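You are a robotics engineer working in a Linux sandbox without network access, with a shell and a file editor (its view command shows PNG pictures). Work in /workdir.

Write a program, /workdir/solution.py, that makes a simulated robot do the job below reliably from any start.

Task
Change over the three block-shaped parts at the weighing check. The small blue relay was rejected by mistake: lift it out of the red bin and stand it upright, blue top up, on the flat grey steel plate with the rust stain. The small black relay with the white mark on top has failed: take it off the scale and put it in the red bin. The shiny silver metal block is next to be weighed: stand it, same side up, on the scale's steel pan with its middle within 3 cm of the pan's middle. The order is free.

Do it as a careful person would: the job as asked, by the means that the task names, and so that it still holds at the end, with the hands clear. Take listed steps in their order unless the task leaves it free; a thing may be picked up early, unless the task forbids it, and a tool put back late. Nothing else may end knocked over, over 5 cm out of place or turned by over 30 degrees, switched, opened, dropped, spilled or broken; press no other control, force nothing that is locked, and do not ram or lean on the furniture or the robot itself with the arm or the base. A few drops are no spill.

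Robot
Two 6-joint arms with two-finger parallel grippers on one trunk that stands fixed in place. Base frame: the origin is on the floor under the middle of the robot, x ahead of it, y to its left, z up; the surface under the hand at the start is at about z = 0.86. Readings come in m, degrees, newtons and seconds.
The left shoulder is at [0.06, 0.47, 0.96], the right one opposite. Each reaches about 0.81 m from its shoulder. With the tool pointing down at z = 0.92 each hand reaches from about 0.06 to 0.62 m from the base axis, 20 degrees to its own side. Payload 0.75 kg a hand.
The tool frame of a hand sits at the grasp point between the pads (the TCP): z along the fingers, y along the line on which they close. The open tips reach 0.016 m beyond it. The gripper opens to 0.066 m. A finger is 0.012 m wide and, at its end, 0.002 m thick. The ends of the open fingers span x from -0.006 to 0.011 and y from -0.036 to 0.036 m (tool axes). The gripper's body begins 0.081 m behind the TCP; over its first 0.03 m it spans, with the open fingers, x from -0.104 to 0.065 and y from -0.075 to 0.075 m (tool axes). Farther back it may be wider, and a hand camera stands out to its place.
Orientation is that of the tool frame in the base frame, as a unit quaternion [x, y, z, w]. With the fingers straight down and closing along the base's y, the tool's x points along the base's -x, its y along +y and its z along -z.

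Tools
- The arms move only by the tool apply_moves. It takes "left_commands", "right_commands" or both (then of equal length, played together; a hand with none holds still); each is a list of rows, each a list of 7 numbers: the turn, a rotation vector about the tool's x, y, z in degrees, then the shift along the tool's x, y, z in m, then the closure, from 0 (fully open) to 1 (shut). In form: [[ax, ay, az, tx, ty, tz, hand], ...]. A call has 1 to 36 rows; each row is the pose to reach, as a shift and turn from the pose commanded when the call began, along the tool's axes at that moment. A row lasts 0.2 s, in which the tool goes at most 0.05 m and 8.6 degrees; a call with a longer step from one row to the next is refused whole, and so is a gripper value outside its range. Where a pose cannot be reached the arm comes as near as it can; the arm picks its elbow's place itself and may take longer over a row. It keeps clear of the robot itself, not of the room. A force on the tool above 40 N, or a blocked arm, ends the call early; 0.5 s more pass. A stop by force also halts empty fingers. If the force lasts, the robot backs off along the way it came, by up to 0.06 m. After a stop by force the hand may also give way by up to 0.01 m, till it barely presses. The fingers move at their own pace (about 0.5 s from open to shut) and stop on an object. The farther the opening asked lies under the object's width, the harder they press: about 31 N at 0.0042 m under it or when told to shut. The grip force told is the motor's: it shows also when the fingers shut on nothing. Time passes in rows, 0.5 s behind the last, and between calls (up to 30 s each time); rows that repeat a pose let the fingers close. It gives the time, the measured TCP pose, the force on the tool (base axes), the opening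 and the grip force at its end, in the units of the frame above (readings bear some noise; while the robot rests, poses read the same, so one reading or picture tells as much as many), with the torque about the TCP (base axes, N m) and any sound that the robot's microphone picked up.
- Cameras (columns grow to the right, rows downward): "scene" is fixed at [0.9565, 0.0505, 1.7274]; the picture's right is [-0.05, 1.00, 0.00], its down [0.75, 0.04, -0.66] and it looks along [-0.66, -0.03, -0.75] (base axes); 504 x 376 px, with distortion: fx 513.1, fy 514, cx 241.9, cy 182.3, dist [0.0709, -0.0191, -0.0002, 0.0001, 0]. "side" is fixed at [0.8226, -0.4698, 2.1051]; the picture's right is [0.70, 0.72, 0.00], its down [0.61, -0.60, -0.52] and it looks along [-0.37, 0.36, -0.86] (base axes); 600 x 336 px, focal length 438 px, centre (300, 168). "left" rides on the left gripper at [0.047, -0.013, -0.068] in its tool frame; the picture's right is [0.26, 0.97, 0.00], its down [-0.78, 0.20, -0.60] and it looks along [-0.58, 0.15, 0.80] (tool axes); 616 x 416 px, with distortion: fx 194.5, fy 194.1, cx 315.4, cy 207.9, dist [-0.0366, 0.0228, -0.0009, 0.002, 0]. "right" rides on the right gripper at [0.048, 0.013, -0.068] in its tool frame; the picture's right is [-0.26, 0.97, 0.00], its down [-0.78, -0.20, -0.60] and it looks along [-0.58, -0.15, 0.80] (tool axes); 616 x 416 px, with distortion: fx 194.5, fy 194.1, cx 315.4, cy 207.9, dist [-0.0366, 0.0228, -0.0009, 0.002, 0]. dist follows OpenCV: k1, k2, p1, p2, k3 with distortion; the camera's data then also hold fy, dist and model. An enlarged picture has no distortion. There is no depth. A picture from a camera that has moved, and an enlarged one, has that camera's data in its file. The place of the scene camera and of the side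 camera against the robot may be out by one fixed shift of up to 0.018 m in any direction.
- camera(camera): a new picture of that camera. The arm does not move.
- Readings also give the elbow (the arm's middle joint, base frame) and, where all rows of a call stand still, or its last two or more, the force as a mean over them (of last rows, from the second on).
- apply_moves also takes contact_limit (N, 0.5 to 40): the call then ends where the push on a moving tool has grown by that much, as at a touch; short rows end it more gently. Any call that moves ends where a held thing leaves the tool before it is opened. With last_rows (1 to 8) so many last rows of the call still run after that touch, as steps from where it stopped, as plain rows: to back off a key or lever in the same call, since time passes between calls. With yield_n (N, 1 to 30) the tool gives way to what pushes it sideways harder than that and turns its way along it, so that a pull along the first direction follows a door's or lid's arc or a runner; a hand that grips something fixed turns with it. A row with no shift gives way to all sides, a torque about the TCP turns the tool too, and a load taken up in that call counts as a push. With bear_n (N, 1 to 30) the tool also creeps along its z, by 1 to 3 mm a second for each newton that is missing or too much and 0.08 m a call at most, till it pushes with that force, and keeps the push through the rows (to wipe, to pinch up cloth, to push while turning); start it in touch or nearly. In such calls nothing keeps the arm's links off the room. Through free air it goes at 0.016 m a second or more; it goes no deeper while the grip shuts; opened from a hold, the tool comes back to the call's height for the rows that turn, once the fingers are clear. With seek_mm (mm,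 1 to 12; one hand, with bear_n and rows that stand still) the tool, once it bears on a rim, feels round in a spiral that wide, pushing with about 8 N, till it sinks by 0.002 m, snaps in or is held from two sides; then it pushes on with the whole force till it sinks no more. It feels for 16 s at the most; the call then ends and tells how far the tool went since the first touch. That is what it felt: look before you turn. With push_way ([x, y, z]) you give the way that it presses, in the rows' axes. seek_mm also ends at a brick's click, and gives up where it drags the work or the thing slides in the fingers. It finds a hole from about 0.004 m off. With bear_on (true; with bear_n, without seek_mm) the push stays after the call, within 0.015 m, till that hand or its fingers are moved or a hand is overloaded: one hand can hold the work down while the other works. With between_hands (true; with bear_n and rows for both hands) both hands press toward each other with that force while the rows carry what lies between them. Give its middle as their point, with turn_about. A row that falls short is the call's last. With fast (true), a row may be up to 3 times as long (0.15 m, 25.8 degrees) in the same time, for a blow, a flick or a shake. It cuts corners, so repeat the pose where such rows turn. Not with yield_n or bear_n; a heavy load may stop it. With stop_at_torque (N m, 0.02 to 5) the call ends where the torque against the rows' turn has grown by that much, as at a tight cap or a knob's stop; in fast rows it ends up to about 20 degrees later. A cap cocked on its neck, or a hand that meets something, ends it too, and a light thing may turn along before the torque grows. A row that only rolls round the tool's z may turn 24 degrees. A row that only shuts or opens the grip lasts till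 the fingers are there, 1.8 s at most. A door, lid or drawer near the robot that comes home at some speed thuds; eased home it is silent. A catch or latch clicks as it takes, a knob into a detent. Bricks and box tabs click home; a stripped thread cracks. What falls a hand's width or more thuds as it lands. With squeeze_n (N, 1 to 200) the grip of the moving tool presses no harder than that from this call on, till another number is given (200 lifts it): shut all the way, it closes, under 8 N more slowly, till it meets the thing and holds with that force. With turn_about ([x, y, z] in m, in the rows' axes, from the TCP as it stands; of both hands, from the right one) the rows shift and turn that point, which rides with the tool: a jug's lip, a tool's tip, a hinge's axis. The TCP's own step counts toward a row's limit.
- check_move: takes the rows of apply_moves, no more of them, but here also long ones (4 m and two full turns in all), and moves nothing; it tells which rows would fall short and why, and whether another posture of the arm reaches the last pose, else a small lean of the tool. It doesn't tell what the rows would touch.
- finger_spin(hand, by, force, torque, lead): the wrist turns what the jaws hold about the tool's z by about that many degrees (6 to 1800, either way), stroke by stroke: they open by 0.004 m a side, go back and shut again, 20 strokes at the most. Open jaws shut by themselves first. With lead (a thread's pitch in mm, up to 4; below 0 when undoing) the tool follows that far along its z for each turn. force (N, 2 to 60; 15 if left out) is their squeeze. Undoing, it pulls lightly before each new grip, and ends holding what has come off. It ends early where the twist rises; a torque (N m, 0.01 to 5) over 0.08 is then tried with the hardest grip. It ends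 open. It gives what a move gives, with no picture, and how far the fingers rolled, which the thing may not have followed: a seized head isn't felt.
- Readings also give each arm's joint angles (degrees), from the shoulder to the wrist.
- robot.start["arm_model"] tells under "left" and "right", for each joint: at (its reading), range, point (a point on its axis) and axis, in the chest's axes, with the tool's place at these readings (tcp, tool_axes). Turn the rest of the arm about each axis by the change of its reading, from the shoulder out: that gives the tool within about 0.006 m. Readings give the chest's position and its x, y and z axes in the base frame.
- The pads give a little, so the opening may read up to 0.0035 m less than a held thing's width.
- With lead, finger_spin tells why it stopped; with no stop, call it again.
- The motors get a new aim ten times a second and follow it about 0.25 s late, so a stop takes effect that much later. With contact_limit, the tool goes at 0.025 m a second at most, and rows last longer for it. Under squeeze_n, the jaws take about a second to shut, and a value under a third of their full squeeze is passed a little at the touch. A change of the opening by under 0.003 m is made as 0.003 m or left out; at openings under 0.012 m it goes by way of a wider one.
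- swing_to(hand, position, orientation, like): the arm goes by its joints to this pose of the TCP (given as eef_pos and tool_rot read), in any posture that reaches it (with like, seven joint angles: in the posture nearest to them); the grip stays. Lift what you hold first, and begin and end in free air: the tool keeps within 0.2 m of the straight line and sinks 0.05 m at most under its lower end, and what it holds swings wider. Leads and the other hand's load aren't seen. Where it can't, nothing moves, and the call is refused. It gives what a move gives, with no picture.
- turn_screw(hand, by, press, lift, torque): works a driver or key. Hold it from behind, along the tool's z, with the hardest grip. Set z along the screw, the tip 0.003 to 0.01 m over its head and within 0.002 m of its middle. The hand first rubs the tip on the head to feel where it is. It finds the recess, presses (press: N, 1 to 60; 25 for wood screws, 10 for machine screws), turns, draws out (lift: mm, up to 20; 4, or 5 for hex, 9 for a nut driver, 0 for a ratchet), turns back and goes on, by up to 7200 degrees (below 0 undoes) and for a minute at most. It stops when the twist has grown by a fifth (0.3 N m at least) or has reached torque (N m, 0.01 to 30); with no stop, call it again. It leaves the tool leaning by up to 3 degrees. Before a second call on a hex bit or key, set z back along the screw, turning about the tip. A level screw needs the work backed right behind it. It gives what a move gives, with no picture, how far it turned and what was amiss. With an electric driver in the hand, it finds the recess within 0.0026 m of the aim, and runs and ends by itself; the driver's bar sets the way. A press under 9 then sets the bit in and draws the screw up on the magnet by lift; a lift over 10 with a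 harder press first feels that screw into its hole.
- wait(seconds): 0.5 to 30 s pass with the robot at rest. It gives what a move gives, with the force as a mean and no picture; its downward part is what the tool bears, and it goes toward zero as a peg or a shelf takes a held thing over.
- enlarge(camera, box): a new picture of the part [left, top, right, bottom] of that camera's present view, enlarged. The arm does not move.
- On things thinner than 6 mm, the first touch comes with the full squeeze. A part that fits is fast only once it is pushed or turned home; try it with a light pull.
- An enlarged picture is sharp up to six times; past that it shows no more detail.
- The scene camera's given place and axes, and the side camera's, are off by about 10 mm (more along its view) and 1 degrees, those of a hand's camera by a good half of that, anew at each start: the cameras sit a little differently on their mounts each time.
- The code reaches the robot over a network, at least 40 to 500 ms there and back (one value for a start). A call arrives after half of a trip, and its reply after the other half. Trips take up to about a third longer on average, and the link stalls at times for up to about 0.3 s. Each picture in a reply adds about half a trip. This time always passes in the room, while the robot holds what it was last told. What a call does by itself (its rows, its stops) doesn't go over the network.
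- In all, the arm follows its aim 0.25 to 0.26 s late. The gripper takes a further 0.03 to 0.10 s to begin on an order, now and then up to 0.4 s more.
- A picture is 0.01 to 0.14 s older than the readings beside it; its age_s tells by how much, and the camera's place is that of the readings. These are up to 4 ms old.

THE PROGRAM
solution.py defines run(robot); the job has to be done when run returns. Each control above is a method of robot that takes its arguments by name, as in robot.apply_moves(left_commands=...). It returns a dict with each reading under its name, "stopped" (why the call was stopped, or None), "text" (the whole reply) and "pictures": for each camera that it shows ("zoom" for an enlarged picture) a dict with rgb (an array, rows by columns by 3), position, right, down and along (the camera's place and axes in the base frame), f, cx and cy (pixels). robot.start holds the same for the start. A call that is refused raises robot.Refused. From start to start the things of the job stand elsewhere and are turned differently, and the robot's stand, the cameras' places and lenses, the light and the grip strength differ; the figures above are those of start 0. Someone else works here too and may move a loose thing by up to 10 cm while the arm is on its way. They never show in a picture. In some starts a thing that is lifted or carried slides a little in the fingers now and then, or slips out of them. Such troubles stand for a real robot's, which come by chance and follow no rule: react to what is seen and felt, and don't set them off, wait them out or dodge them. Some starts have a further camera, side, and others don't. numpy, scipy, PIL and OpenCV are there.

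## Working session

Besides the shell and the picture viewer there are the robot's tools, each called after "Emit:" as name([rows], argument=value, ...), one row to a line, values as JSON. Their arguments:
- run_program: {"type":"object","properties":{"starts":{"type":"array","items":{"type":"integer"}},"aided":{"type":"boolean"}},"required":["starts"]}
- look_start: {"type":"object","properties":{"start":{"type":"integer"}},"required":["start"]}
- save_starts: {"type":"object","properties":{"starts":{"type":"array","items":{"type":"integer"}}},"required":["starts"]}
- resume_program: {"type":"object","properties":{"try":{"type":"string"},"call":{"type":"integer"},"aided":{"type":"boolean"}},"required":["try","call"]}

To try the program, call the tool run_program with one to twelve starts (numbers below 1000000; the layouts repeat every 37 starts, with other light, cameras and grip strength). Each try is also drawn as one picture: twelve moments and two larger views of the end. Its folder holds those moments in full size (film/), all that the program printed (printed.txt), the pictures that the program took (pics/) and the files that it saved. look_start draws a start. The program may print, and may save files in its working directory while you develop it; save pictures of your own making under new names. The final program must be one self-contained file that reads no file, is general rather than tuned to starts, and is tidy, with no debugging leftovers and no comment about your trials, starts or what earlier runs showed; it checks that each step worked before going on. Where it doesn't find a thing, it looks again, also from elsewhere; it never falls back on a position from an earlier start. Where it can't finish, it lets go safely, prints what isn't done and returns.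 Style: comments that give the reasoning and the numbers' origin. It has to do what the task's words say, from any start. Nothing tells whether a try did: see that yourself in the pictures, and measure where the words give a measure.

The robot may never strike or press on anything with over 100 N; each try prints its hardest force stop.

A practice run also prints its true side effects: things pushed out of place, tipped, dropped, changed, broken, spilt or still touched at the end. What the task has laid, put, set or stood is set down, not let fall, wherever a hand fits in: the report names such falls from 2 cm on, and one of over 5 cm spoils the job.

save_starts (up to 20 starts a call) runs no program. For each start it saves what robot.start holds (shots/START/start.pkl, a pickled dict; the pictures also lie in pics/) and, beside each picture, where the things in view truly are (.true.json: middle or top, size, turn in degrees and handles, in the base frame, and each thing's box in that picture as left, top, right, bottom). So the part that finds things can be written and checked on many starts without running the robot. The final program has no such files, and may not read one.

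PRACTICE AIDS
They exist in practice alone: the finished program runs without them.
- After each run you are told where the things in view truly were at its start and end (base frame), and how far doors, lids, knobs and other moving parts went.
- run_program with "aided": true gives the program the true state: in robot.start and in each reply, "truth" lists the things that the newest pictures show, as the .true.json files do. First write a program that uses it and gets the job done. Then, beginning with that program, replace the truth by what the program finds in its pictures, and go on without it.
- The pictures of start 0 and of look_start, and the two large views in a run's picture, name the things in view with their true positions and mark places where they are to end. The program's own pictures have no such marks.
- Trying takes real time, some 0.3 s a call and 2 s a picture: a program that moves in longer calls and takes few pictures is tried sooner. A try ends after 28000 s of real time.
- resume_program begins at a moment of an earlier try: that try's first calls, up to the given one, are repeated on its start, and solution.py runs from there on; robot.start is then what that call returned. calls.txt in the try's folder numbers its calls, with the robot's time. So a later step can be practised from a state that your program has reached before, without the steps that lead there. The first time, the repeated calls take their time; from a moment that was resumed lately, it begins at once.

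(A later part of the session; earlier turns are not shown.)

```bash
cd /workdir; cat src/b_view.py
```

```text
# ---------------------------------------------------------------------------------- pictures

def sample(image, pixels):
    pixels = pixels.astype(np.float32)
    return cv2.remap(image, pixels[..., 0], pixels[..., 1], cv2.INTER_LINEAR,
                     borderMode=cv2.BORDER_REPLICATE)


def soft(value, low, high):
    """0 below low, 1 above high."""
    return np.clip((value - low) / (high - low), 0, 1)


class View:
    """One picture with its lens, its camera's pose as told, and maps of the colours that matter."""

    def __init__(self, camera, picture):
        self.camera = camera
        self.told = np.eye(4)
        axes = np.column_stack([picture[key] for key in ("right", "down", "along")])
        self.told[:3, :3] = Rotation.from_matrix(axes).as_matrix()
        self.told[:3, 3] = picture["position"]
        self.focal = np.array([picture["f"], picture.get("fy", picture["f"])])
        self.centre = np.array([picture["cx"], picture["cy"]]) - 0.5   # counted from pixel middles
        self.distortion = np.array(picture.get("dist", np.zeros(5)), float)
        self.rgb = cv2.GaussianBlur(picture["rgb"].astype(np.float32) / 255, (0, 0), 0.6)
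        self.extent = np.array(self.rgb.shape[1::-1])
        self.masked = np.zeros(self.rgb.shape[:2], np.float32)
        # Colours are judged by ratios, which hold under any light; the 0.05 quiets dark grain.
        r, g, b = cv2.split(self.rgb)
        red = soft((r - np.maximum(g, b)) / (r + 0.05), 0.15, 0.45)
        blue = soft((b - np.maximum(r, g)) / (b + 0.05), 0.2, 0.35)
        dark = soft(self.rgb.max(axis=2), 0.50, 0.34) * (1 - red)
        rust = soft((r - g) / (r + 0.05), 0.06, 0.16) * (1 - red)
        grain = cv2.morphologyEx(cv2.GaussianBlur(g, (0, 0), 0.8), cv2.MORPH_GRADIENT, np.ones((3, 3)))
        metal = (1 - red) * (1 - blue) * (1 - rust) * soft(r, 0.2, 0.3) * soft(grain, 0.16, 0.06)
        slate = soft(g, 0.65, 0.5) * soft((b - r) / (b + 0.05), -0.1, -0.02)
        self.colours = {"red": red, "blue": blue, "black": dark * (1 - blue), "rust": rust,
                        "metal": metal, "slate": slate}
        # Images for edges.  All but the first must rise toward a thing's inside; relays and
        # fingers are all low in red against whatever is behind them.
        self.channels = {"any": self.rgb, "red": 0.5 * red, "shade": -r, "light": g}

    def pixels(self, points):
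        """Pixels of points in the camera's frame, and which of them fall in the picture."""
        depth = np.maximum(points[..., 2], 1e-3)
        x, y = np.clip(points[..., 0] / depth, -3, 3), np.clip(points[..., 1] / depth, -3, 3)
        k1, k2, p1, p2, k3 = self.distortion
        r2 = x * x + y * y
        gain = 1 + r2 * (k1 + r2 * (k2 + r2 * k3))
        bent = np.stack([x * gain + 2 * p1 * x * y + p2 * (r2 + 2 * x * x),
                         y * gain + 2 * p2 * x * y + p1 * (r2 + 2 * y * y)], axis=-1)
        pixels = bent * self.focal + self.centre
        # The lens formula folds back far outside the picture, so the angle is limited as well.
        widest = 1.2 * np.linalg.norm(self.extent / 2 / self.focal)
        inside = (pixels > 2).all(-1) & (pixels < self.extent - 3).all(-1)
        return pixels, inside & (points[..., 2] > 0.02) & (r2 < widest ** 2)

    def mask_out(self, faces):
        """Marks as unusable the pixels that show these faces, given in the camera's frame."""
        columns, rows = self.extent // 4
        grid = np.stack(np.meshgrid(np.arange(columns), np.arange(rows)), -1).reshape(-1, 1, 2)
        lens = np.array([[self.focal[0], 0, self.centre[0]], [0, self.focal[1], self.centre[1]],
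                         [0, 0, 1]])
        rays = cv2.undistortPoints(grid * 4.0 + 1.5, lens, self.distortion).reshape(-1, 2)
        hit = np.isfinite(first_hit(faces, np.zeros(3), np.c_[rays, np.ones(len(rays))]))
        mask = cv2.dilate(hit.reshape(rows, columns).astype(np.float32), np.ones((3, 3)))
        self.masked += cv2.resize(mask, tuple(self.extent), interpolation=cv2.INTER_NEAREST)


def silhouette(faces, edges, eye, spacing, margin):
    """The points of a solid's edges that lie on its outline, and the way inward from each."""
    points, ways = along_edges(edges, spacing, margin)
    side = unit(np.cross(ways, points - eye))
    covered = [np.isfinite(first_hit(faces, eye, points + step * side)) for step in (3e-4, -3e-4)]
    on_outline = covered[0] != covered[1]
    return points[on_outline], (side * np.where(covered[0], 1, -1)[:, None])[on_outline]


def rim(corners, eye, spacing, margin):
    """Points round a flat face, and for each a way across its edge."""
    points, ways = along_edges(ring_edges(corners), spacing, margin)
    return points, unit(np.cross(ways, points - eye))


def edge_strength(contrast):
    """Contrast over two pixels as a value from 0 to 1; a faint but real edge (0.06) gives 0.5."""
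    return contrast ** 2 / (contrast ** 2 + 0.06 ** 2)


class Outline:
    """A model's edge points as a picture should show them if the model stands at a given pose."""

    def __init__(self, view, model, pose, cover):
        runs = model.outline(into(pose, np.zeros(3)))
        points, inward = (np.vstack([run[k] for run in runs]) for k in (1, 2))
        kinds = np.concatenate([[run[0]] * len(run[1]) for run in runs])
        placed = carry(pose, points)
        pixels, usable = view.pixels(placed)
        usable &= first_hit(cover, np.zeros(3), placed) > 0.97
        usable &= sample(view.masked, pixels[None])[0] == 0
        self.view, self.kinds = view, kinds[usable]
        self.share, self.count = usable.mean(), usable.sum()
        points, inward, placed = points[usable], inward[usable], placed[usable]
        self.pixels = pixels[usable]
        # How the pixel moves as the point moves along each of the model's axes.
        flow = np.stack([view.pixels(placed + 1e-5 * axis)[0] - self.pixels
                         for axis in pose[:3, :3].T], axis=-1) / 1e-5
        ways = np.cross(inward, points - into(pose, np.zeros(3)))
        self.tangent = unit(np.einsum("nij,nj->ni", flow, ways))
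        normal = self.tangent[:, ::-1] * (-1, 1)
        self.normal = normal * np.sign(np.einsum("ni,nij,nj->n", normal, flow, inward))[:, None]
        slope = np.einsum("ni,nij->nj", self.normal, flow)
        self.jacobian = np.c_[slope, np.cross(points, slope)]
        self.scale = np.linalg.norm(slope, axis=1)       # pixels per metre

    def contrast(self, reach):
        """Edge contrast at each pixel step across the outline, from -reach to reach."""
        steps = np.arange(-reach - 1, reach + 2)[None, :, None]
        line = self.pixels[:, None] + steps * self.normal[:, None]
        contrast = np.zeros((self.count, 2 * reach + 1))
        for kind in set(self.kinds):
            image = self.view.channels[kind]
            profile = sum(sample(image, line + k * self.tangent[:, None]) for k in (-1.5, 0, 1.5))
            rise = (profile[:, 2:] - profile[:, :-2]) / 3
            rise = np.linalg.norm(rise, axis=2) / 1.5 if kind == "any" else np.maximum(rise, 0)
            contrast[self.kinds == kind] = rise[self.kinds == kind]
        return contrast * (sample(self.view.masked, line[:, 1:-1]) == 0)


def best_shift(outline, reach, mean, spread, rng):
    """The pose change that lays most of the outline on edges, by ever narrower random trials."""
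    contrast = outline.contrast(reach)
    strength = contrast / (contrast + 0.1)
    stiffness = np.linalg.inv(spread)
    centre, cloud = mean, spread
    for blur in np.geomspace(max(reach / 10, 1), 0.8, 8):
        smooth = gaussian_filter1d(strength, blur, axis=1) * np.sqrt(blur)
        smooth = np.pad(smooth - smooth.mean(axis=1, keepdims=True), ((0, 0), (1, 1)))
        trials = rng.multivariate_normal(centre, cloud, 2000, check_valid="ignore")
        steps = np.clip(np.rint(trials @ outline.jacobian.T) + reach + 1, 0, 2 * reach + 2)
        score = smooth[np.arange(outline.count), steps.astype(int)].sum(axis=1)
        score -= 0.5 * (((trials - mean) @ stiffness) * (trials - mean)).sum(axis=1)
        best = trials[np.argsort(-score)[:40]]
        centre, cloud = best.mean(axis=0), 1.3 * np.cov(best.T)
    return centre


class Fit:
    """A model fitted to a picture, starting from a pose in the camera's frame and its covariance.

    match is the share of the visible outline that lies on an edge, share the visible part of
    the outline, and information the inverse covariance that the picture alone gives the pose.
    """

    def __init__(self, view, model, start, spread, cover):
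        self.pose, self.match, self.share, self.information = start, 0.0, 0.0, np.zeros((6, 6))
        rng = np.random.default_rng(0)
        for narrowing in (1.0, 0.05, None, None, None):
            outline = Outline(view, model, self.pose, cover)
            self.share = outline.share
            if outline.count < 8:
                self.match = 0.0
                return
            back = offset(self.pose, start)
            if narrowing is None:
                step = self._refine(outline, back, spread)
            else:
                play = np.sqrt((outline.jacobian @ (narrowing * spread) * outline.jacobian).sum(1))
                reach = int(np.clip(3 * np.percentile(play, 80), 4, 45))
                step = best_shift(outline, reach, np.zeros(6), narrowing * spread, rng)
            self.pose = self.pose @ frame(step[:3], step[3:])

    def _refine(self, outline, back, spread):
        """One robust least-squares step onto the nearest edges."""
        contrast = outline.contrast(3)
        steps = np.arange(-3, 4)
        peaked = (contrast * np.exp(-steps ** 2 / 18)) ** 4 + 1e-20
        gaps = peaked @ steps / peaked.sum(axis=1)
        strength = edge_strength(contrast.max(axis=1))
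        # Half a pixel of noise and 0.7 mm of model error, which some four neighbours share.
        variance = 0.5 ** 2 + (0.0007 * outline.scale) ** 2
        jacobian, stiffness, step = outline.jacobian, np.linalg.inv(spread), np.zeros(6)
        for _ in range(4):
            agreement = 1 / (1 + (jacobian @ step - gaps) ** 2 / (2 * variance))
            weight = strength * agreement / (4 * variance)
            self.information = jacobian.T @ (jacobian * weight[:, None])
            step = np.linalg.solve(self.information + stiffness,
                                   jacobian.T @ (weight * gaps) + stiffness @ back)
        self.match = float(np.mean(strength * agreement))
        return step
```

```bash
cd /workdir; cat src/c_world.py
```

```text
# ------------------------------------------------------------------------------------ things

BIN_FLOOR, PLATE_TOP, PAN_TOP = BENCH + BIN_WALL, BENCH + PLATE_SIZE[2], BENCH + PAN_SIZE[2]
WHOLE_BENCH = ((0.43, 0.0), 0.58)         # middle and radius of a search
LEVELS = (BENCH, BIN_FLOOR, PLATE_TOP, BENCH + PANEL_SIZE[2], PAN_TOP)


def patch(x0, x1, y0, y1, z):
    """Sample points spread over a level rectangle."""
    return np.array([(x, y, z) for x in np.linspace(x0, x1, 4) for y in np.linspace(y0, y1, 4)])


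def solid(x0, x1, y0, y1, z0, z1):
    """A box for clearance tests: middle and half sizes."""
    low, high = np.array([x0, y0, z0]), np.array([x1, y1, z1])
    return (low + high) / 2, (high - low) / 2


class Fingertips:
    """The last 36 mm of both fingers; their outline tells where the hand camera is mounted."""

    def __init__(self, opening):
        self.solids = [prism(rings[0], rings[1]) for rings in finger_rings(opening)]

    def outline(self, eye):
        return [("shade", *silhouette(faces, edges[:4] + edges[8:], eye, 0.002, 0.001))
                for faces, edges in self.solids]


class Shape:
    """A thing in one attitude, with its origin in the middle of its underside.

    patches lists colours and where they must show; period is the range of turns to tell apart;
    cell is the step of a search for it; enough is the score that counts as seen.  The bin's and
    the scale's fronts are on the worker's side, so half a turn covers them.
    """
    channel = "any"
    upright = True
    righting = np.zeros(3)                  # the turn that stands a lying part up again

    def __init__(self, size, period, cell, enough, patches):
        self.size, self.period, self.cell, self.enough = np.array(size), period, cell, enough
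        self.patches = patches
        length, width, height = size
        self.top = centred_ring(length, width, height)
        self.faces, self.edges = prism(centred_ring(length, width, 0), self.top)
        self.solids = [solid(-length / 2, length / 2, -width / 2, width / 2, 0, height)]
        self.decks = self.solids                                   # what a part can stand on

    def outline(self, eye):
        """Runs of edge points seen from the eye: the image they show in, points, ways inward."""
        return [(self.channel, *rim(self.top, eye, self.size[0] / 15, 0.012))]


class Bin(Shape):
    channel = "red"

    def __init__(self):
        x, y, z = BIN_SIZE[0] / 2, BIN_SIZE[1] / 2, BIN_SIZE[2]
        super().__init__(BIN_SIZE, np.pi, 0.005, 0.45,
                         [("red", patch(-0.3 * x, 0.9 * x, -0.85 * y, 0.85 * y, z))])
        self.faces, self.edges = bin_shape()
        wall = BIN_WALL
        self.solids = [solid(-x, x, -y, -y + wall, 0, z), solid(-x, x, y - wall, y, 0, z),
                       solid(x - 3 * wall, x, -y, y, 0, z),      # with its stacking ledge
                       solid(-x, -x + 2 * wall, -y, y, 0, BIN_FRONT),
                       solid(-x, -x + wall, -y, -y + BIN_FLANGE, 0, z),
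                       solid(-x, -x + wall, y - BIN_FLANGE, y, 0, z)]
        self.decks = [solid(-x, x, -y, y, 0, wall)]

    def outline(self, eye):
        return [(self.channel, *silhouette(self.faces, self.edges, eye, 0.01, 0.01))]


class Scale(Shape):
    """The scale, with its origin under the middle of the pan."""

    def __init__(self):
        x, y, z = PAN_SIZE[0] / 2, PAN_SIZE[1] / 2, PAN_SIZE[2]
        depth, width, height = PANEL_SIZE
        super().__init__(PAN_SIZE, np.pi, 0.005, 0.35,
                         [("metal", patch(-0.8 * x, 0.8 * x, -0.8 * y, 0.8 * y, z)),
                          ("slate", patch(-x - 0.06, -x - 0.025, -0.9 * y, -0.25 * y, height))])
        self.solids.append(solid(-x - depth, x + 0.005, -width / 2, width / 2, 0, height))


class Plate(Shape):
    def __init__(self):
        z = PLATE_SIZE[2]
        super().__init__(PLATE_SIZE, np.pi, 0.003, 0.35,
                         [("rust", patch(-0.012, 0.012, -0.01, 0.01, z)),
                          ("metal", np.vstack([patch(0.04, 0.055, -0.032, 0.032, z),
                                               patch(-0.055, -0.04, -0.032, 0.032, z)]))])


class Relay(Shape):
    """A coloured cover on a black skirt a third of the height; when lying, its top faces +x."""
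    channel = "shade"

    def __init__(self, colour, upright):
        side, _, height = RELAY_SIZE
        if upright:
            super().__init__(RELAY_SIZE, np.pi / 2, 0.0015, 0.52,
                             [(colour, patch(-0.011, 0.011, -0.011, 0.011, height))])
        else:
            super().__init__((height, side, side), 2 * np.pi, 0.0015, 0.52,
                             [(colour, patch(-0.002, 0.02, -0.011, 0.011, side)),
                              ("black", patch(-0.02, -0.013, -0.011, 0.011, side))])
            self.righting = np.array([0, -np.pi / 2, 0])
        self.upright = upright

    def outline(self, eye):
        return [(self.channel, *silhouette(self.faces, self.edges, eye, 0.003, 0.003))]


class Block(Shape):
    """A shiny box with rounded edges.  Its sides mirror the bench and hardly show, but its top
    mirrors the ceiling and is bright as far round each edge as the mirrored ray rises by 40 degrees."""
    channel = "light"

    def __init__(self, size):
        x, y, z = size[0] / 2 - BLOCK_ROUNDING, size[1] / 2 - BLOCK_ROUNDING, size[2]
        super().__init__(size, np.pi, 0.0015, 0.42,
                         [("metal", patch(-0.65 * x, 0.65 * x, -0.65 * y, 0.65 * y, z))])
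        self.upright = size == BLOCK_SIZE
        if not self.upright:
            self.righting = np.array([0, -np.pi / 2, 0])
        self.crown = ring(-x, x, -y, y, z - BLOCK_ROUNDING)
        self.core = prism(ring(-x, x, -y, y, BLOCK_ROUNDING), self.crown)

    def outline(self, eye):
        points, ways = along_edges(ring_edges(self.crown), 0.003, 0.001)
        toward = unit(eye - points - ways * ((eye - points) * ways).sum(axis=1, keepdims=True))
        outward = np.cross(ways, UP)
        normals = unit(toward + unit(outward + 0.9 * UP))
        border, inward = silhouette(*self.core, eye, 0.003, 0.001)
        return [("light", points + BLOCK_ROUNDING * normals, np.cross(toward, ways)),
                ("any", border - BLOCK_ROUNDING * inward, inward)]


class Thing:
    """Something on the bench.  Its x, y and turn are in the filter; base is its underside's z."""

    def __init__(self, name, *shapes):
        self.name, self.shapes, self.shape = name, shapes, shapes[0]
        self.base, self.known = BENCH, False


def top_face_candidates(view, camera, shape, base, middle, radius, cover, allowed):
    """The likeliest places (x, y, turn) for a shape within a square about the middle.

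    The picture is laid flat on the plane of the shape's top.  There the top is a rectangle of
    known size, and each place and turn is scored by the edges and colours that it would cover.
    """
    cell = shape.cell
    inner = int(radius / cell) + 1
    border = int(0.85 * max(shape.size[:2]) / cell) + 2
    steps = np.arange(-inner - border, inner + border + 1) * cell
    grid = np.stack(np.meshgrid(middle[0] + steps, middle[1] + steps, [base + shape.size[2]]), -1)[:, :, 0]
    pixels, usable = view.pixels(into(camera, grid))
    usable &= sample(view.masked, pixels) == 0
    coarse = grid[::4, ::4]
    clear = first_hit(cover, np.zeros(3), into(camera, coarse.reshape(-1, 3))) > 0.97
    clear = clear.reshape(coarse.shape[:2]).repeat(4, 0).repeat(4, 1)
    usable &= clear[:len(steps), :len(steps)]
    core = np.s_[border:-border, border:-border]
    wanted = usable[core] & allowed(grid[core])
    if not wanted.any():
        return []
    # Only the rectangle that holds wanted places is worked through.
    left, up, columns, rows = cv2.boundingRect(wanted.astype(np.uint8))
    crop = np.s_[up:up + rows + 2 * border, left:left + columns + 2 * border]
    grid, pixels, usable = grid[crop], pixels[crop], usable[crop]
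    wanted = wanted[up:up + rows, left:left + columns]
    flat = sample(view.channels[shape.channel], pixels).reshape(*usable.shape, -1)
    dy, dx = np.gradient(flat, axis=(0, 1))
    xx, xy, yy = (4 * (a * b).mean(axis=2) for a, b in ((dx, dx), (dx, dy), (dy, dy)))
    # What cannot be seen counts a little, so that a partly hidden thing is still found.
    colours = [np.where(usable, sample(view.colours[name], pixels), 0.4) for name, _ in shape.patches]

    def mean_at(image, points, turn):
        cells = np.rint(carry(frame(turn=turn * UP), points) / cell).astype(int) + border
        return sum(image[j:j + rows, i:i + columns] for i, j, _ in cells) / len(cells)

    best, best_turn = np.zeros((rows, columns)), np.zeros((rows, columns))
    turn_step = 3 * cell / max(shape.size[:2])       # moves a corner by about two cells
    for turn in np.linspace(-0.5, 0.5, int(shape.period / turn_step), endpoint=False) * shape.period:
        c, s = np.cos(turn), np.sin(turn)
        first = np.sqrt(np.abs(c * c * xx + 2 * c * s * xy + s * s * yy))
        second = np.sqrt(np.abs(xx + yy - first ** 2))
        facing = [edge_strength(np.maximum(a - 0.7 * b, 0)) for a, b in ((second, first), (first, second))]
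        facing = [np.where(usable, cv2.dilate(e.astype(np.float32), np.ones((3, 3))), 0.3) for e in facing]
        sides = [mean_at(facing[k % 2], np.linspace(0.88 * a + 0.12 * b, 0.12 * a + 0.88 * b, 7), turn)
                 for k, (a, b) in enumerate(ring_edges(shape.top))]
        score = np.mean([np.sqrt(side + 0.05) for side in sides], axis=0) ** 2
        for image, (_, points) in zip(colours, shape.patches):
            score = score * mean_at(image, points, turn)
        best_turn[score > best] = turn
        best = np.maximum(best, score)
    best *= wanted
    found = []
    for _ in range(3):
        j, i = np.unravel_index(best.argmax(), best.shape)
        if best[j, i] > max(0.08, 0.5 * found[0][0] if found else 0):
            found.append((best[j, i], *grid[j + border, i + border, :2], best_turn[j, i]))
        cv2.circle(best, (int(i), int(j)), int(0.4 * min(shape.size[:2]) / cell), 0, -1)
    return [np.array(place) for _, *place in found]


class Sighting:
    """A shape fitted to a view at a place (x, y, turn) on a base, and how well it agrees."""

    def __init__(self, view, camera, shape, base, fit, cover, by_colour):
        self.view, self.shape, self.base, self.fit = view, shape, base, fit
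        self.place = place_of(camera @ fit.pose)
        self.colour = 1.0
        for name, points in shape.patches if by_colour else []:
            points = carry(fit.pose, points)
            pixels, usable = view.pixels(points)
            usable &= sample(view.masked, pixels[None])[0] == 0
            usable &= first_hit(cover, np.zeros(3), points) > 0.97
            if usable.mean() > 0.25:
                self.colour = min(self.colour, sample(view.colours[name], pixels[None])[0][usable].mean())
        # Print, glare and shadows may spoil up to 40 % of a patch; half an outline is plenty.
        self.likeness = fit.match * soft(self.colour, 0.15, 0.6)
        self.score = self.likeness * soft(fit.share, 0.1, 0.5) ** 0.5
        self.good = self.score > shape.enough
        # A view speaks for or against the thing by how much of it shows, in full from 60 pixels.
        pixels = shape.size.max() * view.focal[0] / np.linalg.norm(fit.pose[:3, 3])
        self.weight = soft(fit.share, 0.15, 0.6) * min(pixels / 60, 1)
        self.evidence = self.weight * (self.likeness - shape.enough)


class World:
    """A Kalman filter over the robot's errors and the things' places."""

    # How far a loose thing may be from where a search or an earlier look put it: x, y, turn.
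    LOOSE = np.array([0.006, 0.006, 8 * DEG])

    def __init__(self, start):
        self.bin, self.scale = Thing("red bin", Bin()), Thing("scale", Scale())
        self.plate = Thing("steel plate", Plate())
        self.blue = Thing("blue relay", Relay("blue", True), Relay("blue", False))
        self.black = Thing("black relay", Relay("black", True), Relay("black", False))
        a, b, c = BLOCK_SIZE
        self.block = Thing("silver block", Block(BLOCK_SIZE), Block((c, b, a)), Block((c, a, b)))
        self.fixtures = (self.bin, self.scale, self.plate)
        self.parts = (self.blue, self.black, self.block)
        self.things = self.fixtures + self.parts
        self.blue.base, self.black.base = BIN_FLOOR, PAN_TOP       # where the task says they are
        self.links, self.mounts = {}, {}
        # Starting doubts, after the task's figures: tool off by 2 to 6 degrees, mostly in the
        # wrist; hand cameras by 6 mm and 0.6 degrees; fixed ones by 10 + 18 mm and 1 degree.
        doubts = {thing: self.LOOSE for thing in self.things}
        for side in SIDES:
            self.links[side] = Linkage(start["arm_model"][side], np.array(start["chest position"]))
            self.mounts[side] = np.linalg.inv(tool_reading(start, side)) @ View(side, start["pictures"][side]).told
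            doubts[side, "joints"] = np.array([1, 1, 1.2, 2.5, 2.5, 2.5]) * DEG
            doubts[side] = [0.006] * 3 + [0.5 * DEG] * 3
        self.fixed_cameras = [name for name in start["pictures"] if name not in SIDES]
        for name in self.fixed_cameras:
            doubts[name] = [0.015, 0.015, 0.022] + [1.2 * DEG] * 3
        ends = np.cumsum([len(doubt) for doubt in doubts.values()])
        self.slots = {key: np.arange(end - len(doubts[key]), end) for key, end in zip(doubts, ends)}
        self.state = np.zeros(ends[-1])
        self.covariance = np.diag(np.concatenate(list(doubts.values())) ** 2)

    # Poses that follow from the state.

    def true_tool(self, side, reading, state=None):
        state = self.state if state is None else state
        return self.links[side].shifted(reading, state[self.slots[side, "joints"]])

    def reading_for(self, side, tool):
        """What the arm reads when its tool truly has this pose."""
        reading = tool
        for _ in range(3):
            reading = reading @ np.linalg.inv(self.true_tool(side, reading)) @ tool
        return reading

    def camera_pose(self, view, state=None):
        state = self.state if state is None else state
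        pose, error = view.told, state[self.slots[view.camera]]
        if view.camera in SIDES:
            mount = self.mounts[view.camera]
            pose = self.true_tool(view.camera, pose @ np.linalg.inv(mount), state) @ mount
        return pose @ frame(error[:3], error[3:])

    def place(self, thing):
        return self.state[self.slots[thing]]

    def pose(self, thing):
        return standing(self.place(thing), thing.base)

    def within(self, thing, points, margin):
        """Which points lie over the thing, at least the margin inside its border."""
        return (np.abs(into(self.pose(thing), points)[..., :2]) < thing.shape.size[:2] / 2 - margin).all(-1)

    def ground(self, points):
        """The height of the surface under each point."""
        height = np.full(points.shape[:-1], BENCH)
        for thing in self.fixtures:
            for middle, half in thing.shape.decks * thing.known:
                over = (np.abs(into(self.pose(thing), points) - middle)[..., :2] < half[:2]).all(-1)
                height = np.where(over, np.maximum(height, BENCH + middle[2] + half[2]), height)
        return height

    def clearance(self, points, without=None, grace=0.0):
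        """How near each set of points (sets by points by 3) comes to the bench and the things.

        Points with a grace are meant to come close to what the part stands on, and count as that
        much higher over bench, plate and scale.
        """
        raised = points + np.multiply.outer(grace, UP)
        nearest = raised[..., 2].min(axis=-1) - BENCH
        for thing in self.things:
            if thing.known and thing is not without:
                local = into(self.pose(thing), raised if thing in (self.plate, self.scale) else points)
                x, y, z = np.moveaxis(local, -1, 0).astype(np.float32)
                for middle, half in thing.shape.solids:
                    gap = sum(np.maximum(np.abs(along - m) - h, 0) ** 2
                              for along, m, h in zip((x, y, z), middle.tolist(), half.tolist()))
                    nearest = np.minimum(nearest, np.sqrt(gap.min(axis=-1)))
        return nearest

    # The filter.

    def put(self, thing, shape, base, place):
        """Starts a thing afresh at a place, unrelated to all that was known of it."""
        slot = self.slots[thing]
        thing.shape, thing.base, thing.known = shape, base, True
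        self.state[slot] = place
        self.covariance[slot, :] = self.covariance[:, slot] = 0
        self.covariance[slot, slot] = (self.LOOSE * 10) ** 2

    def arm_moved(self, side, distance):
        """The offsets change with posture and load: about 0.3 degrees over 0.2 m."""
        slot = self.slots[side, "joints"]
        self.covariance[slot, slot] += (np.array([0.15, 0.2, 0.2, 0.3, 0.3, 0.3]) * DEG) ** 2 * distance / 0.2

    def _slope(self, relative, state, keys):
        """A pose that depends on the state, and its derivative."""
        pose, slope = relative(state), np.zeros((6, len(state)))
        for index in np.concatenate([self.slots[key] for key in keys]):
            slope[:, index] = offset(pose, relative(state + 1e-6 * (np.arange(len(state)) == index))) / 1e-6
        return pose, slope

    def _camera_keys(self, view):
        return [view.camera] + [(view.camera, "joints")] * (view.camera in SIDES)

    def _update(self, relative, keys, fit):
        """Takes in a fitted pose, relinearising since the first errors are several degrees."""
        state = self.state
        for _ in range(3):
            pose, slope = self._slope(relative, state, keys)
            shared = self.covariance @ slope.T
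            gain = shared @ np.linalg.solve(np.eye(6) + fit.information @ slope @ shared, fit.information)
            state = self.state + gain @ (slope @ (state - self.state) - offset(fit.pose, pose))
        self.state = state
        self.covariance = self.covariance - gain @ shared.T
        self.covariance = (self.covariance + self.covariance.T) / 2

    # Looking.

    def hand_view(self, side, picture, opening):
        """A hand camera's view with the fingers masked out."""
        view = View(side, picture)
        self.mask_out(view, finger_faces(opening))
        return view

    def mask_out(self, view, faces):
        """Masks out faces given in the tool's frame."""
        view.mask_out(carry(self._tool_in_camera(view.camera, self.state), faces))

    def find_in_hand(self, view, shape, grip):
        """The tool's pose in the frame of the part that it holds, or None if that doesn't show.

        Between two flat pads the part can only slide in their plane and turn about their normal.
        """
        tool = self._tool_in_camera(view.camera, self.state)
        freedom = np.array([0.005, 0.001, 0.005, 1.5 * DEG, 8 * DEG, 1.5 * DEG])
        slope = np.array([offset(np.eye(4), grip @ frame(step[:3], step[3:]) @ np.linalg.inv(grip))
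                          for step in 1e-4 * np.diag(freedom)]).T / 1e-4
        fit = Fit(view, shape, tool @ np.linalg.inv(grip), slope @ slope.T, [])
        self.dbg=fit
        return np.linalg.inv(fit.pose) @ tool if fit.match > 0.45 else None

    def _tool_in_camera(self, side, state):
        error = state[self.slots[side]]
        return np.linalg.inv(self.mounts[side] @ frame(error[:3], error[3:]))

    def find_mount(self, side, picture, opening):
        """Fits the fingertips; tells whether they were seen well enough to count."""
        def relative(state):
            return self._tool_in_camera(side, state)

        pose, slope = self._slope(relative, self.state, [side])
        fit = Fit(View(side, picture), Fingertips(opening), pose, slope @ self.covariance @ slope.T, [])
        if fit.match > 0.6:
            self._update(relative, [side], fit)
        return fit.match > 0.6

    def _cover(self, camera, thing):
        """Faces of the bin and the scale that may hide the thing, in the camera's frame."""
        return [into(camera, carry(self.pose(other), face)) for other in (self.bin, self.scale)
                if other.known and other is not thing for face in other.shape.faces]

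    def _sight(self, view, thing, shape, base, place, doubt, by_colour=True):
        """Fits a shape near a place.  Without a doubt, the place is the filter's and as sure."""
        def relative(state):
            return np.linalg.inv(self.camera_pose(view, state)) @ standing(state[slot], base)

        slot, state = self.slots[thing], self.state.copy()
        state[slot] = place
        keys = self._camera_keys(view) + [thing] * (doubt is None)
        pose, slope = self._slope(relative, state, keys)
        spread = slope @ self.covariance @ slope.T + np.diag([0.001] * 3 + [0.2 * DEG] * 3) ** 2
        if doubt is not None:
            # The search has absorbed the camera's error along the bench; tilt and height remain.
            level = np.array([0, 0, 1, 1, 1, 0])
            spread = spread * np.outer(level, level) + np.diag(np.insert(doubt, 2, [0, 0, 0])) ** 2
        camera = self.camera_pose(view)
        cover = self._cover(camera, thing)
        return Sighting(view, camera, shape, base, Fit(view, shape, pose, spread, cover), cover, by_colour)

    def check(self, view, thing):
        """The thing as it shows at its known place."""
        doubt = None if thing in (self.bin, self.scale) else self.LOOSE
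        return self._sight(view, thing, thing.shape, thing.base, self.place(thing), doubt, thing in self.parts)

    def search(self, view, thing, middle, radius, fallen):
        """Sightings within the radius; a fallen part may lie on any side and on anything."""
        camera, sightings = self.camera_pose(view), []
        cover = self._cover(camera, thing)
        options = itertools.product(thing.shapes, LEVELS) if fallen else [(thing.shape, thing.base)]
        for shape, base in options:
            def allowed(points):
                if thing in self.fixtures:
                    return on_bench(points)
                free = on_bench(points) & (np.abs(self.ground(points) - base) < 1e-4)
                for other in self.parts:
                    if other.known and other is not thing:
                        free &= ~self.within(other, points, 0)
                return free

            doubt = np.array([4 * shape.cell, 4 * shape.cell, 8 * DEG])
            for place in top_face_candidates(view, camera, shape, base, middle, radius, cover, allowed):
                sightings.append(self._sight(view, thing, shape, base, place, doubt))
        return [sighting for sighting in sightings if sighting.good]

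    def locate(self, thing, views, middle, radius, fallen=False):
        """Finds the thing anew, at the place that the views together speak for most."""
        found = [sighting for view in views for sighting in self.search(view, thing, middle, radius, fallen)]
        found = sorted(found, key=lambda sighting: -sighting.evidence)[:8]
        trials = [[first] + [self._sight(view, thing, first.shape, first.base, first.place, self.LOOSE)
                             for view in views if view is not first.view] for first in found]
        best = max(trials, key=lambda trial: sum(s.evidence for s in trial), default=[])
        self.dbg=[(round(sum(s.evidence for s in t),2),t[0].place[:2].round(2)) for t in trials]
        thing.known = sum(s.evidence for s in best) > 0
        for sighting in best if thing.known else []:
            if sighting.good:
                self.accept(thing, sighting, afresh=sighting is best[0])
        return thing.known

    def refresh(self, thing, view):
        """Looks for a known thing at its place and round it; tells whether it was seen."""
        sighting, before = self.check(view, thing), self.place(thing).copy()
        expected = sighting
        # Someone may have moved it, by 0.1 m at most.  Large things are often partly hidden by an
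        # arm, so for them a poor match means little unless most of the outline is in view.
        if thing in self.parts and sighting.score < 0.65 or sighting.weight > 0.8 and sighting.score < 0.4:
            for rival in self.search(view, thing, before, 0.11, False):
                if rival.score > max(expected.score, thing.shape.enough) + 0.1 and rival.score > sighting.score:
                    sighting = rival
        if sighting.good:
            change = sighting.place - before
            moved = np.hypot(*change[:2]) > 0.008 or abs(wrap(change[2], thing.shape.period)) > 8 * DEG
            self.accept(thing, sighting, afresh=moved and (thing in self.parts or sighting is not expected))
        return sighting.good

    def accept(self, thing, sighting, afresh):
        def relative(state):
            return np.linalg.inv(self.camera_pose(view, state)) @ standing(state[self.slots[thing]], thing.base)

        view = sighting.view
        if afresh:
            self.put(thing, sighting.shape, sighting.base, sighting.place)
        self._update(relative, self._camera_keys(view) + [thing], sighting.fit)


def standing(place, base):
    return frame((place[0], place[1], base), place[2] * UP)


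def place_of(pose):
    return np.array([pose[0, 3], pose[1, 3], np.arctan2(pose[1, 0], pose[0, 0])])


def on_bench(points):
    """The part of the bench that the arms serve: in front of the robot and between its shoulders."""
    return (points[..., 0] > 0.18) & (points[..., 0] < 0.68) & (np.abs(points[..., 1]) < 0.58)


def tool_reading(reply, side):
    tool = frame(reply[side + "_eef_pos"])
    tool[:3, :3] = Rotation.from_quat(reply[side + "_tool_rot"]).as_matrix()
    return tool
```

```bash
cd /workdir; cat src/d_plan.py
```

```text
# ---------------------------------------------------------------------------------- planning

REACH = 0.59              # shoulder to wrist; the arm is straight at 0.606
TRAVEL = BENCH + 0.18     # at this height the fingertips pass 37 mm over the bin's rim
TIGHTEST = 0.004          # no pose is used that comes nearer to anything
FINGERS_DOWN = np.diag([-1.0, 1.0, -1.0])


def tool_poses(attitudes):
    """Tool poses from rows of x, y, z, the lean as a level rotation vector, and the turn."""
    attitudes = np.atleast_2d(attitudes)
    lean = Rotation.from_rotvec(np.c_[attitudes[:, 3:5], np.zeros(len(attitudes))])
    tools = np.tile(np.eye(4), (len(attitudes), 1, 1))
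    tools[:, :3, :3] = (lean * Rotation.from_rotvec(attitudes[:, 5:] * UP)).as_matrix() @ FINGERS_DOWN
    tools[:, :3, 3] = attitudes[:, :3]
    return tools


def attitude(link, tool):
    """The reverse of tool_poses, with the turn counted so that the wrist never rolls over its stop."""
    lean = unit(np.cross(-UP, tool[:3, 2])) * np.arccos(np.clip(-tool[2, 2], -1, 1))
    ahead = -(frame(turn=-lean) @ tool)[:3, 0]
    out = link.wrist(tool) - link.shoulder
    bearing = np.arctan2(out[1], out[0])
    return np.r_[tool[:3, 3], lean[:2], bearing + wrap(np.arctan2(ahead[1], ahead[0]) - bearing)]


def within_reach(link, tool):
    """The pose, leaned about its TCP toward the shoulder as far as the reach demands."""
    axis = unit(np.cross(tool[:3, 3] - link.shoulder, UP))
    for angle in np.arange(0, 50) * DEG:
        leaned = frame(tool[:3, 3], axis * angle) @ frame(-tool[:3, 3]) @ tool
        if link.stretch(leaned) <= REACH:
            break
    return leaned


def line(link, start, end, step=0.02):
    """Poses on the way from one pose to another, a step or 6 degrees apart, without the first."""
    a, b = attitude(link, start), attitude(link, end)
    count = int(max(np.linalg.norm(b[:3] - a[:3]) / step, np.linalg.norm(b[3:] - a[3:]) / (6 * DEG))) + 1
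    return [within_reach(link, tool) for tool in tool_poses(np.linspace(a, b, count + 1)[1:])]


def lifted(tool, height):
    return frame(height * UP) @ tool


def opening_for(width):
    """14 mm a side, twice what the arm strays on its way down, or all that the gripper has."""
    return min(width + 0.028, FULL_OPENING)


def hand_points(opening):
    """Points on the hand's edges, so close that no wall of the bin fits between, and their grace."""
    fingers = [edge for rings in finger_rings(opening) for a, b in zip(rings, rings[1:]) for edge in zip(a, b)]
    body = []
    for half, profile in HAND:
        ends = [np.array([(x, y, z) for x, z in profile]) for y in (-half, half)]
        body += list(zip(*ends)) + [edge for end in ends for edge in zip(end, end[1:])]
    points = np.vstack([along_edges(fingers, 0.02)[0], along_edges(body, 0.009)[0]])
    points = np.unique(points.round(4), axis=0)
    return points, np.where(points[:, 2] > -0.03, 0.016, 0.0)


def grip_width(shape, grip):
    return np.abs(grip[:3, 1]).round() @ shape.size


def grips(shape):
    """Tool poses in a part's frame with the pads flat on two opposite sides, and what each costs."""
    poses, costs = [], []
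    tilts = np.array([-50, -40, -30, -20, -10, -5, 0, 5, 10, 20, 30, 40, 50]) * DEG
    for quarter, tilt in itertools.product(range(4), tilts):
        axes = frame(turn=quarter * np.pi / 2 * UP)[:3, :3] @ FINGERS_DOWN @ frame(turn=(0, tilt, 0))[:3, :3]
        # Just over the middle, so that the part hangs steady, with the tips 7 mm off the ground.
        height = max(shape.size[2] / 2 + 0.004, TIP * np.cos(tilt) + 0.005 * abs(np.sin(tilt)) + 0.007)
        # Where room is short, the pads may sit higher or a sixth of the side off its middle.
        aside = shape.size[quarter % 2] / 6
        for along, up in itertools.product((0, -aside, aside), (0, 0.006) if shape.size[2] > 0.04 else (0,)):
            pose = np.eye(4)
            pose[:3, :3] = axes
            pose[:3, 3] = (height + up) * UP - PAD_X * axes[:, 0] + along * np.cross(axes[:, 1], UP)
            poses.append(pose)
            # The block's long way leaves the open fingers only 6 mm a side.
            costs.append(1.0 * (along != 0) + 0.8 * (up != 0) + 4.0 * (grip_width(shape, pose) > 0.05))
    return np.array(poses), np.array(costs)


class Destination:
    """Where to set a part down: its frame's pose there, and how it will then stand."""

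    def __init__(self, pose, shape, stand, rest):
        self.pose, self.shape, self.stand, self.rest = pose, shape, stand, rest


class Planner:
    """Chooses arm, grip and destination.  Costs are bare numbers: 1 is a slight awkwardness."""

    STOPOVER = 3.0        # what it costs to set a part down on the way and take it up again
    DEAD_END = 100.0      # a stopover with no known way on is still better than nothing

    def __init__(self, world):
        self.world = world

    def cost(self, side, part, tools, opening):
        """How awkward each tool pose is for this arm; inf if out of reach or too tight."""
        link, shape = self.world.links[side], tools.shape[:-2]
        tools = tools.reshape(-1, 4, 4)
        stretch, (bend, roll) = link.stretch(tools), link.wrist_angles(tools)
        lean = np.arccos(np.clip(-tools[:, 2, 2], -1, 1))
        # The wrist's stops are at 126 degrees of bend and 175 of roll.
        possible = (stretch < REACH - 0.002) & (bend < 118 * DEG) & (np.abs(roll) < 155 * DEG) & (lean < 53 * DEG)
        points, grace = hand_points(opening)
        gap = np.zeros(len(tools))
        for batch in np.array_split(np.flatnonzero(possible), possible.sum() // 500 + 1):
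            gap[batch] = self.world.clearance(carry(tools[batch], points), part, grace)
        cost = (1.5 * soft(stretch, 0.54, REACH) ** 2 + soft(np.abs(roll), 80 * DEG, 155 * DEG) ** 2
                + (lean / (35 * DEG)) ** 2 + 12 * soft(gap, 0.025, TIGHTEST) ** 3)
        return np.where(gap > TIGHTEST, cost, np.inf).reshape(shape)

    def grip_costs(self, side, part, shape, poses, tried):
        """The cost of each of these grips on the part at each of these poses."""
        widths = np.array([grip_width(shape, grip) for grip in tried])
        costs = np.empty((len(poses), len(tried)))
        for width in np.unique(widths):
            tools = poses[:, None] @ tried[None, widths == width]
            costs[:, widths == width] = self.cost(side, part, tools, opening_for(width))
        return costs

    def _free(self, part, spot, base):
        """Whether a part has level ground there and 25 mm of room, however it is turned."""
        radius = np.linalg.norm(part.shape.size[:2]) / 2
        circle = np.array([(np.cos(a), np.sin(a), 0) for a in np.arange(0, 2 * np.pi, np.pi / 8)])
        spot = np.array([spot[0], spot[1], base])
        level = np.abs(self.world.ground(spot + (radius + 0.008) * circle) - base).max() < 1e-4
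        return level and self.world.clearance(spot + radius * circle + 0.002 * UP, part, 0.025) > 0.02

    def _destinations(self, part, shape, spots, stand_up, step):
        """The part on each free spot (x, y, base, cost) in every turn, as it lies or stood up."""
        after = part.shapes[0] if stand_up else shape
        tipping = frame(after.size[2] / 2 * UP, shape.righting * stand_up) @ frame(-shape.size[2] / 2 * UP)
        stands = [(standing((x, y, turn), base), cost) for x, y, base, cost in spots
                  if self._free(part, (x, y), base) for turn in np.arange(0, 2 * np.pi, step)]
        return [Destination(stand @ tipping, after, stand, cost) for stand, cost in stands]

    def goals(self, part, shape):
        """Where the task wants the part; the middle of its place is best."""
        world = self.world
        if part is world.blue:
            holder, base = world.plate, PLATE_TOP
            spots = [(x, 0, abs(x) / 0.04) for x in (-0.04, -0.02, 0, 0.02, 0.04)]
        elif part is world.black:
            holder, base = world.bin, BIN_FLOOR
            spots = [(x, y, abs(x + 0.03) / 0.1 + abs(y) / 0.04)
                     for x in (-0.07, -0.05, -0.03, 0, 0.03) for y in (-0.02, -0.01, 0, 0.01)]
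        else:
            holder, base = world.scale, PAN_TOP
            spots = [(0, 0, 0), (-0.007, -0.007, 1.5)]
        spots = [(*carry(world.pose(holder), np.array([[x, y, 0]]))[0, :2], base, cost) for x, y, cost in spots]
        # The black relay may go into the bin as it lies.
        return self._destinations(part, shape, spots, not shape.upright and part is not world.black, 15 * DEG)

    def stopovers(self, part, shape):
        """Free spots in the reach of both arms, each with the cost of the way on from there."""
        world = self.world
        # The bench surely reaches as far toward the robot as the scale that stands on it.
        front = carry(world.pose(world.scale), np.array([[-PAN_SIZE[0] / 2 - PANEL_SIZE[0], 0, 0]]))[0, 0]
        spots = []
        for x, y in itertools.product(front + np.arange(0.04, 0.15, 0.025), np.arange(-0.12, 0.19, 0.03)):
            base = float(world.ground(np.array([x, y, 0])))
            if abs(base - BENCH) < 1e-4 or abs(base - PAN_TOP) < 1e-4:
                spots.append((x, y, base, self.STOPOVER + 0.5 * (base > BENCH)))
        found = []
        for stand_up in {False, not shape.upright}:
            stops = self._destinations(part, shape, spots, stand_up, 30 * DEG)
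            if stops:
                onward = self._onward(part, stops[0].shape, np.array([stop.stand for stop in stops]))
                for stop, cost in zip(stops, np.minimum(onward, self.DEAD_END)):
                    stop.rest += cost
                found += stops
        return found

    def _best_of(self, side, part, shape, destinations, tried):
        """For each grip, the least cost of getting the part to one of the destinations, and which."""
        if not destinations or not len(tried):
            return np.full(len(tried), np.inf), np.zeros(len(tried), int)
        costs = self.grip_costs(side, part, shape, np.array([d.pose for d in destinations]), tried)
        costs += np.array([d.rest for d in destinations])[:, None]
        return costs.min(axis=0), costs.argmin(axis=0)

    def _onward(self, part, shape, stands):
        """The cost of taking the part from each of these poses straight to its goal."""
        best, goals = np.full(len(stands), np.inf), self.goals(part, shape)
        tried, own = grips(shape)
        tried, own = tried[own < 1], own[own < 1]
        for side in SIDES:
            rest = own + self._best_of(side, part, shape, goals, tried)[0]
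            useful = np.argsort(rest)[:min(np.isfinite(rest).sum(), 16)]
            if len(useful):
                costs = self.grip_costs(side, part, shape, stands, tried[useful]) + rest[useful]
                best = np.minimum(best, costs.min(axis=1))
        return best

    def pick(self, part):
        """The best arm and grip to take the part up with, or None."""
        shape, (tried, own) = part.shape, grips(part.shape)
        costs = {side: own + self.grip_costs(side, part, shape, self.world.pose(part)[None], tried)[0]
                 for side in SIDES}
        cheapest = min(cost.min() for cost in costs.values())
        best, choice = np.inf, None
        for destinations in (self.goals, self.stopovers):
            if best < cheapest + self.STOPOVER + 2:
                break
            destinations = destinations(part, shape)
            for side, cost in costs.items():
                useful = np.argsort(cost)[:min(np.isfinite(cost).sum(), 40)]
                total = cost[useful] + self._best_of(side, part, shape, destinations, tried[useful])[0]
                if len(useful) and total.min() < best:
                    best, choice = total.min(), (side, tried[useful[total.argmin()]])
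        self.dbg=best
        return choice

    def release(self, side, part, grip):
        """The best destination for a part that is held with this grip, or None."""
        best, choice = np.inf, None
        for destinations in (self.goals, self.stopovers):
            if best < self.STOPOVER + 2:
                break
            destinations = destinations(part, part.shape)
            (cost,), (index,) = self._best_of(side, part, part.shape, destinations, grip[None])
            if cost < best:
                best, choice = cost, destinations[index]
        return choice

    def crossing(self, side, part, grip, start, end):
        """The lowest level way between two poses that keeps 25 mm clear; a slip then does least harm."""
        link, hand = self.world.links[side], hand_points(grip_width(part.shape, grip))[0]
        points = np.vstack([hand, into(grip, along_edges(part.shape.edges, 0.009)[0])])
        for height in np.arange(max(start[2, 3] + 0.02, end[2, 3]), TRAVEL + 0.15, 0.01):
            first = lifted(start, height - start[2, 3])
            way = [within_reach(link, first)] + line(link, first, lifted(end, height - end[2, 3]), 0.015)
            if self.world.clearance(carry(np.array(way), points), part).min() > 0.025:
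                break
        return way
```

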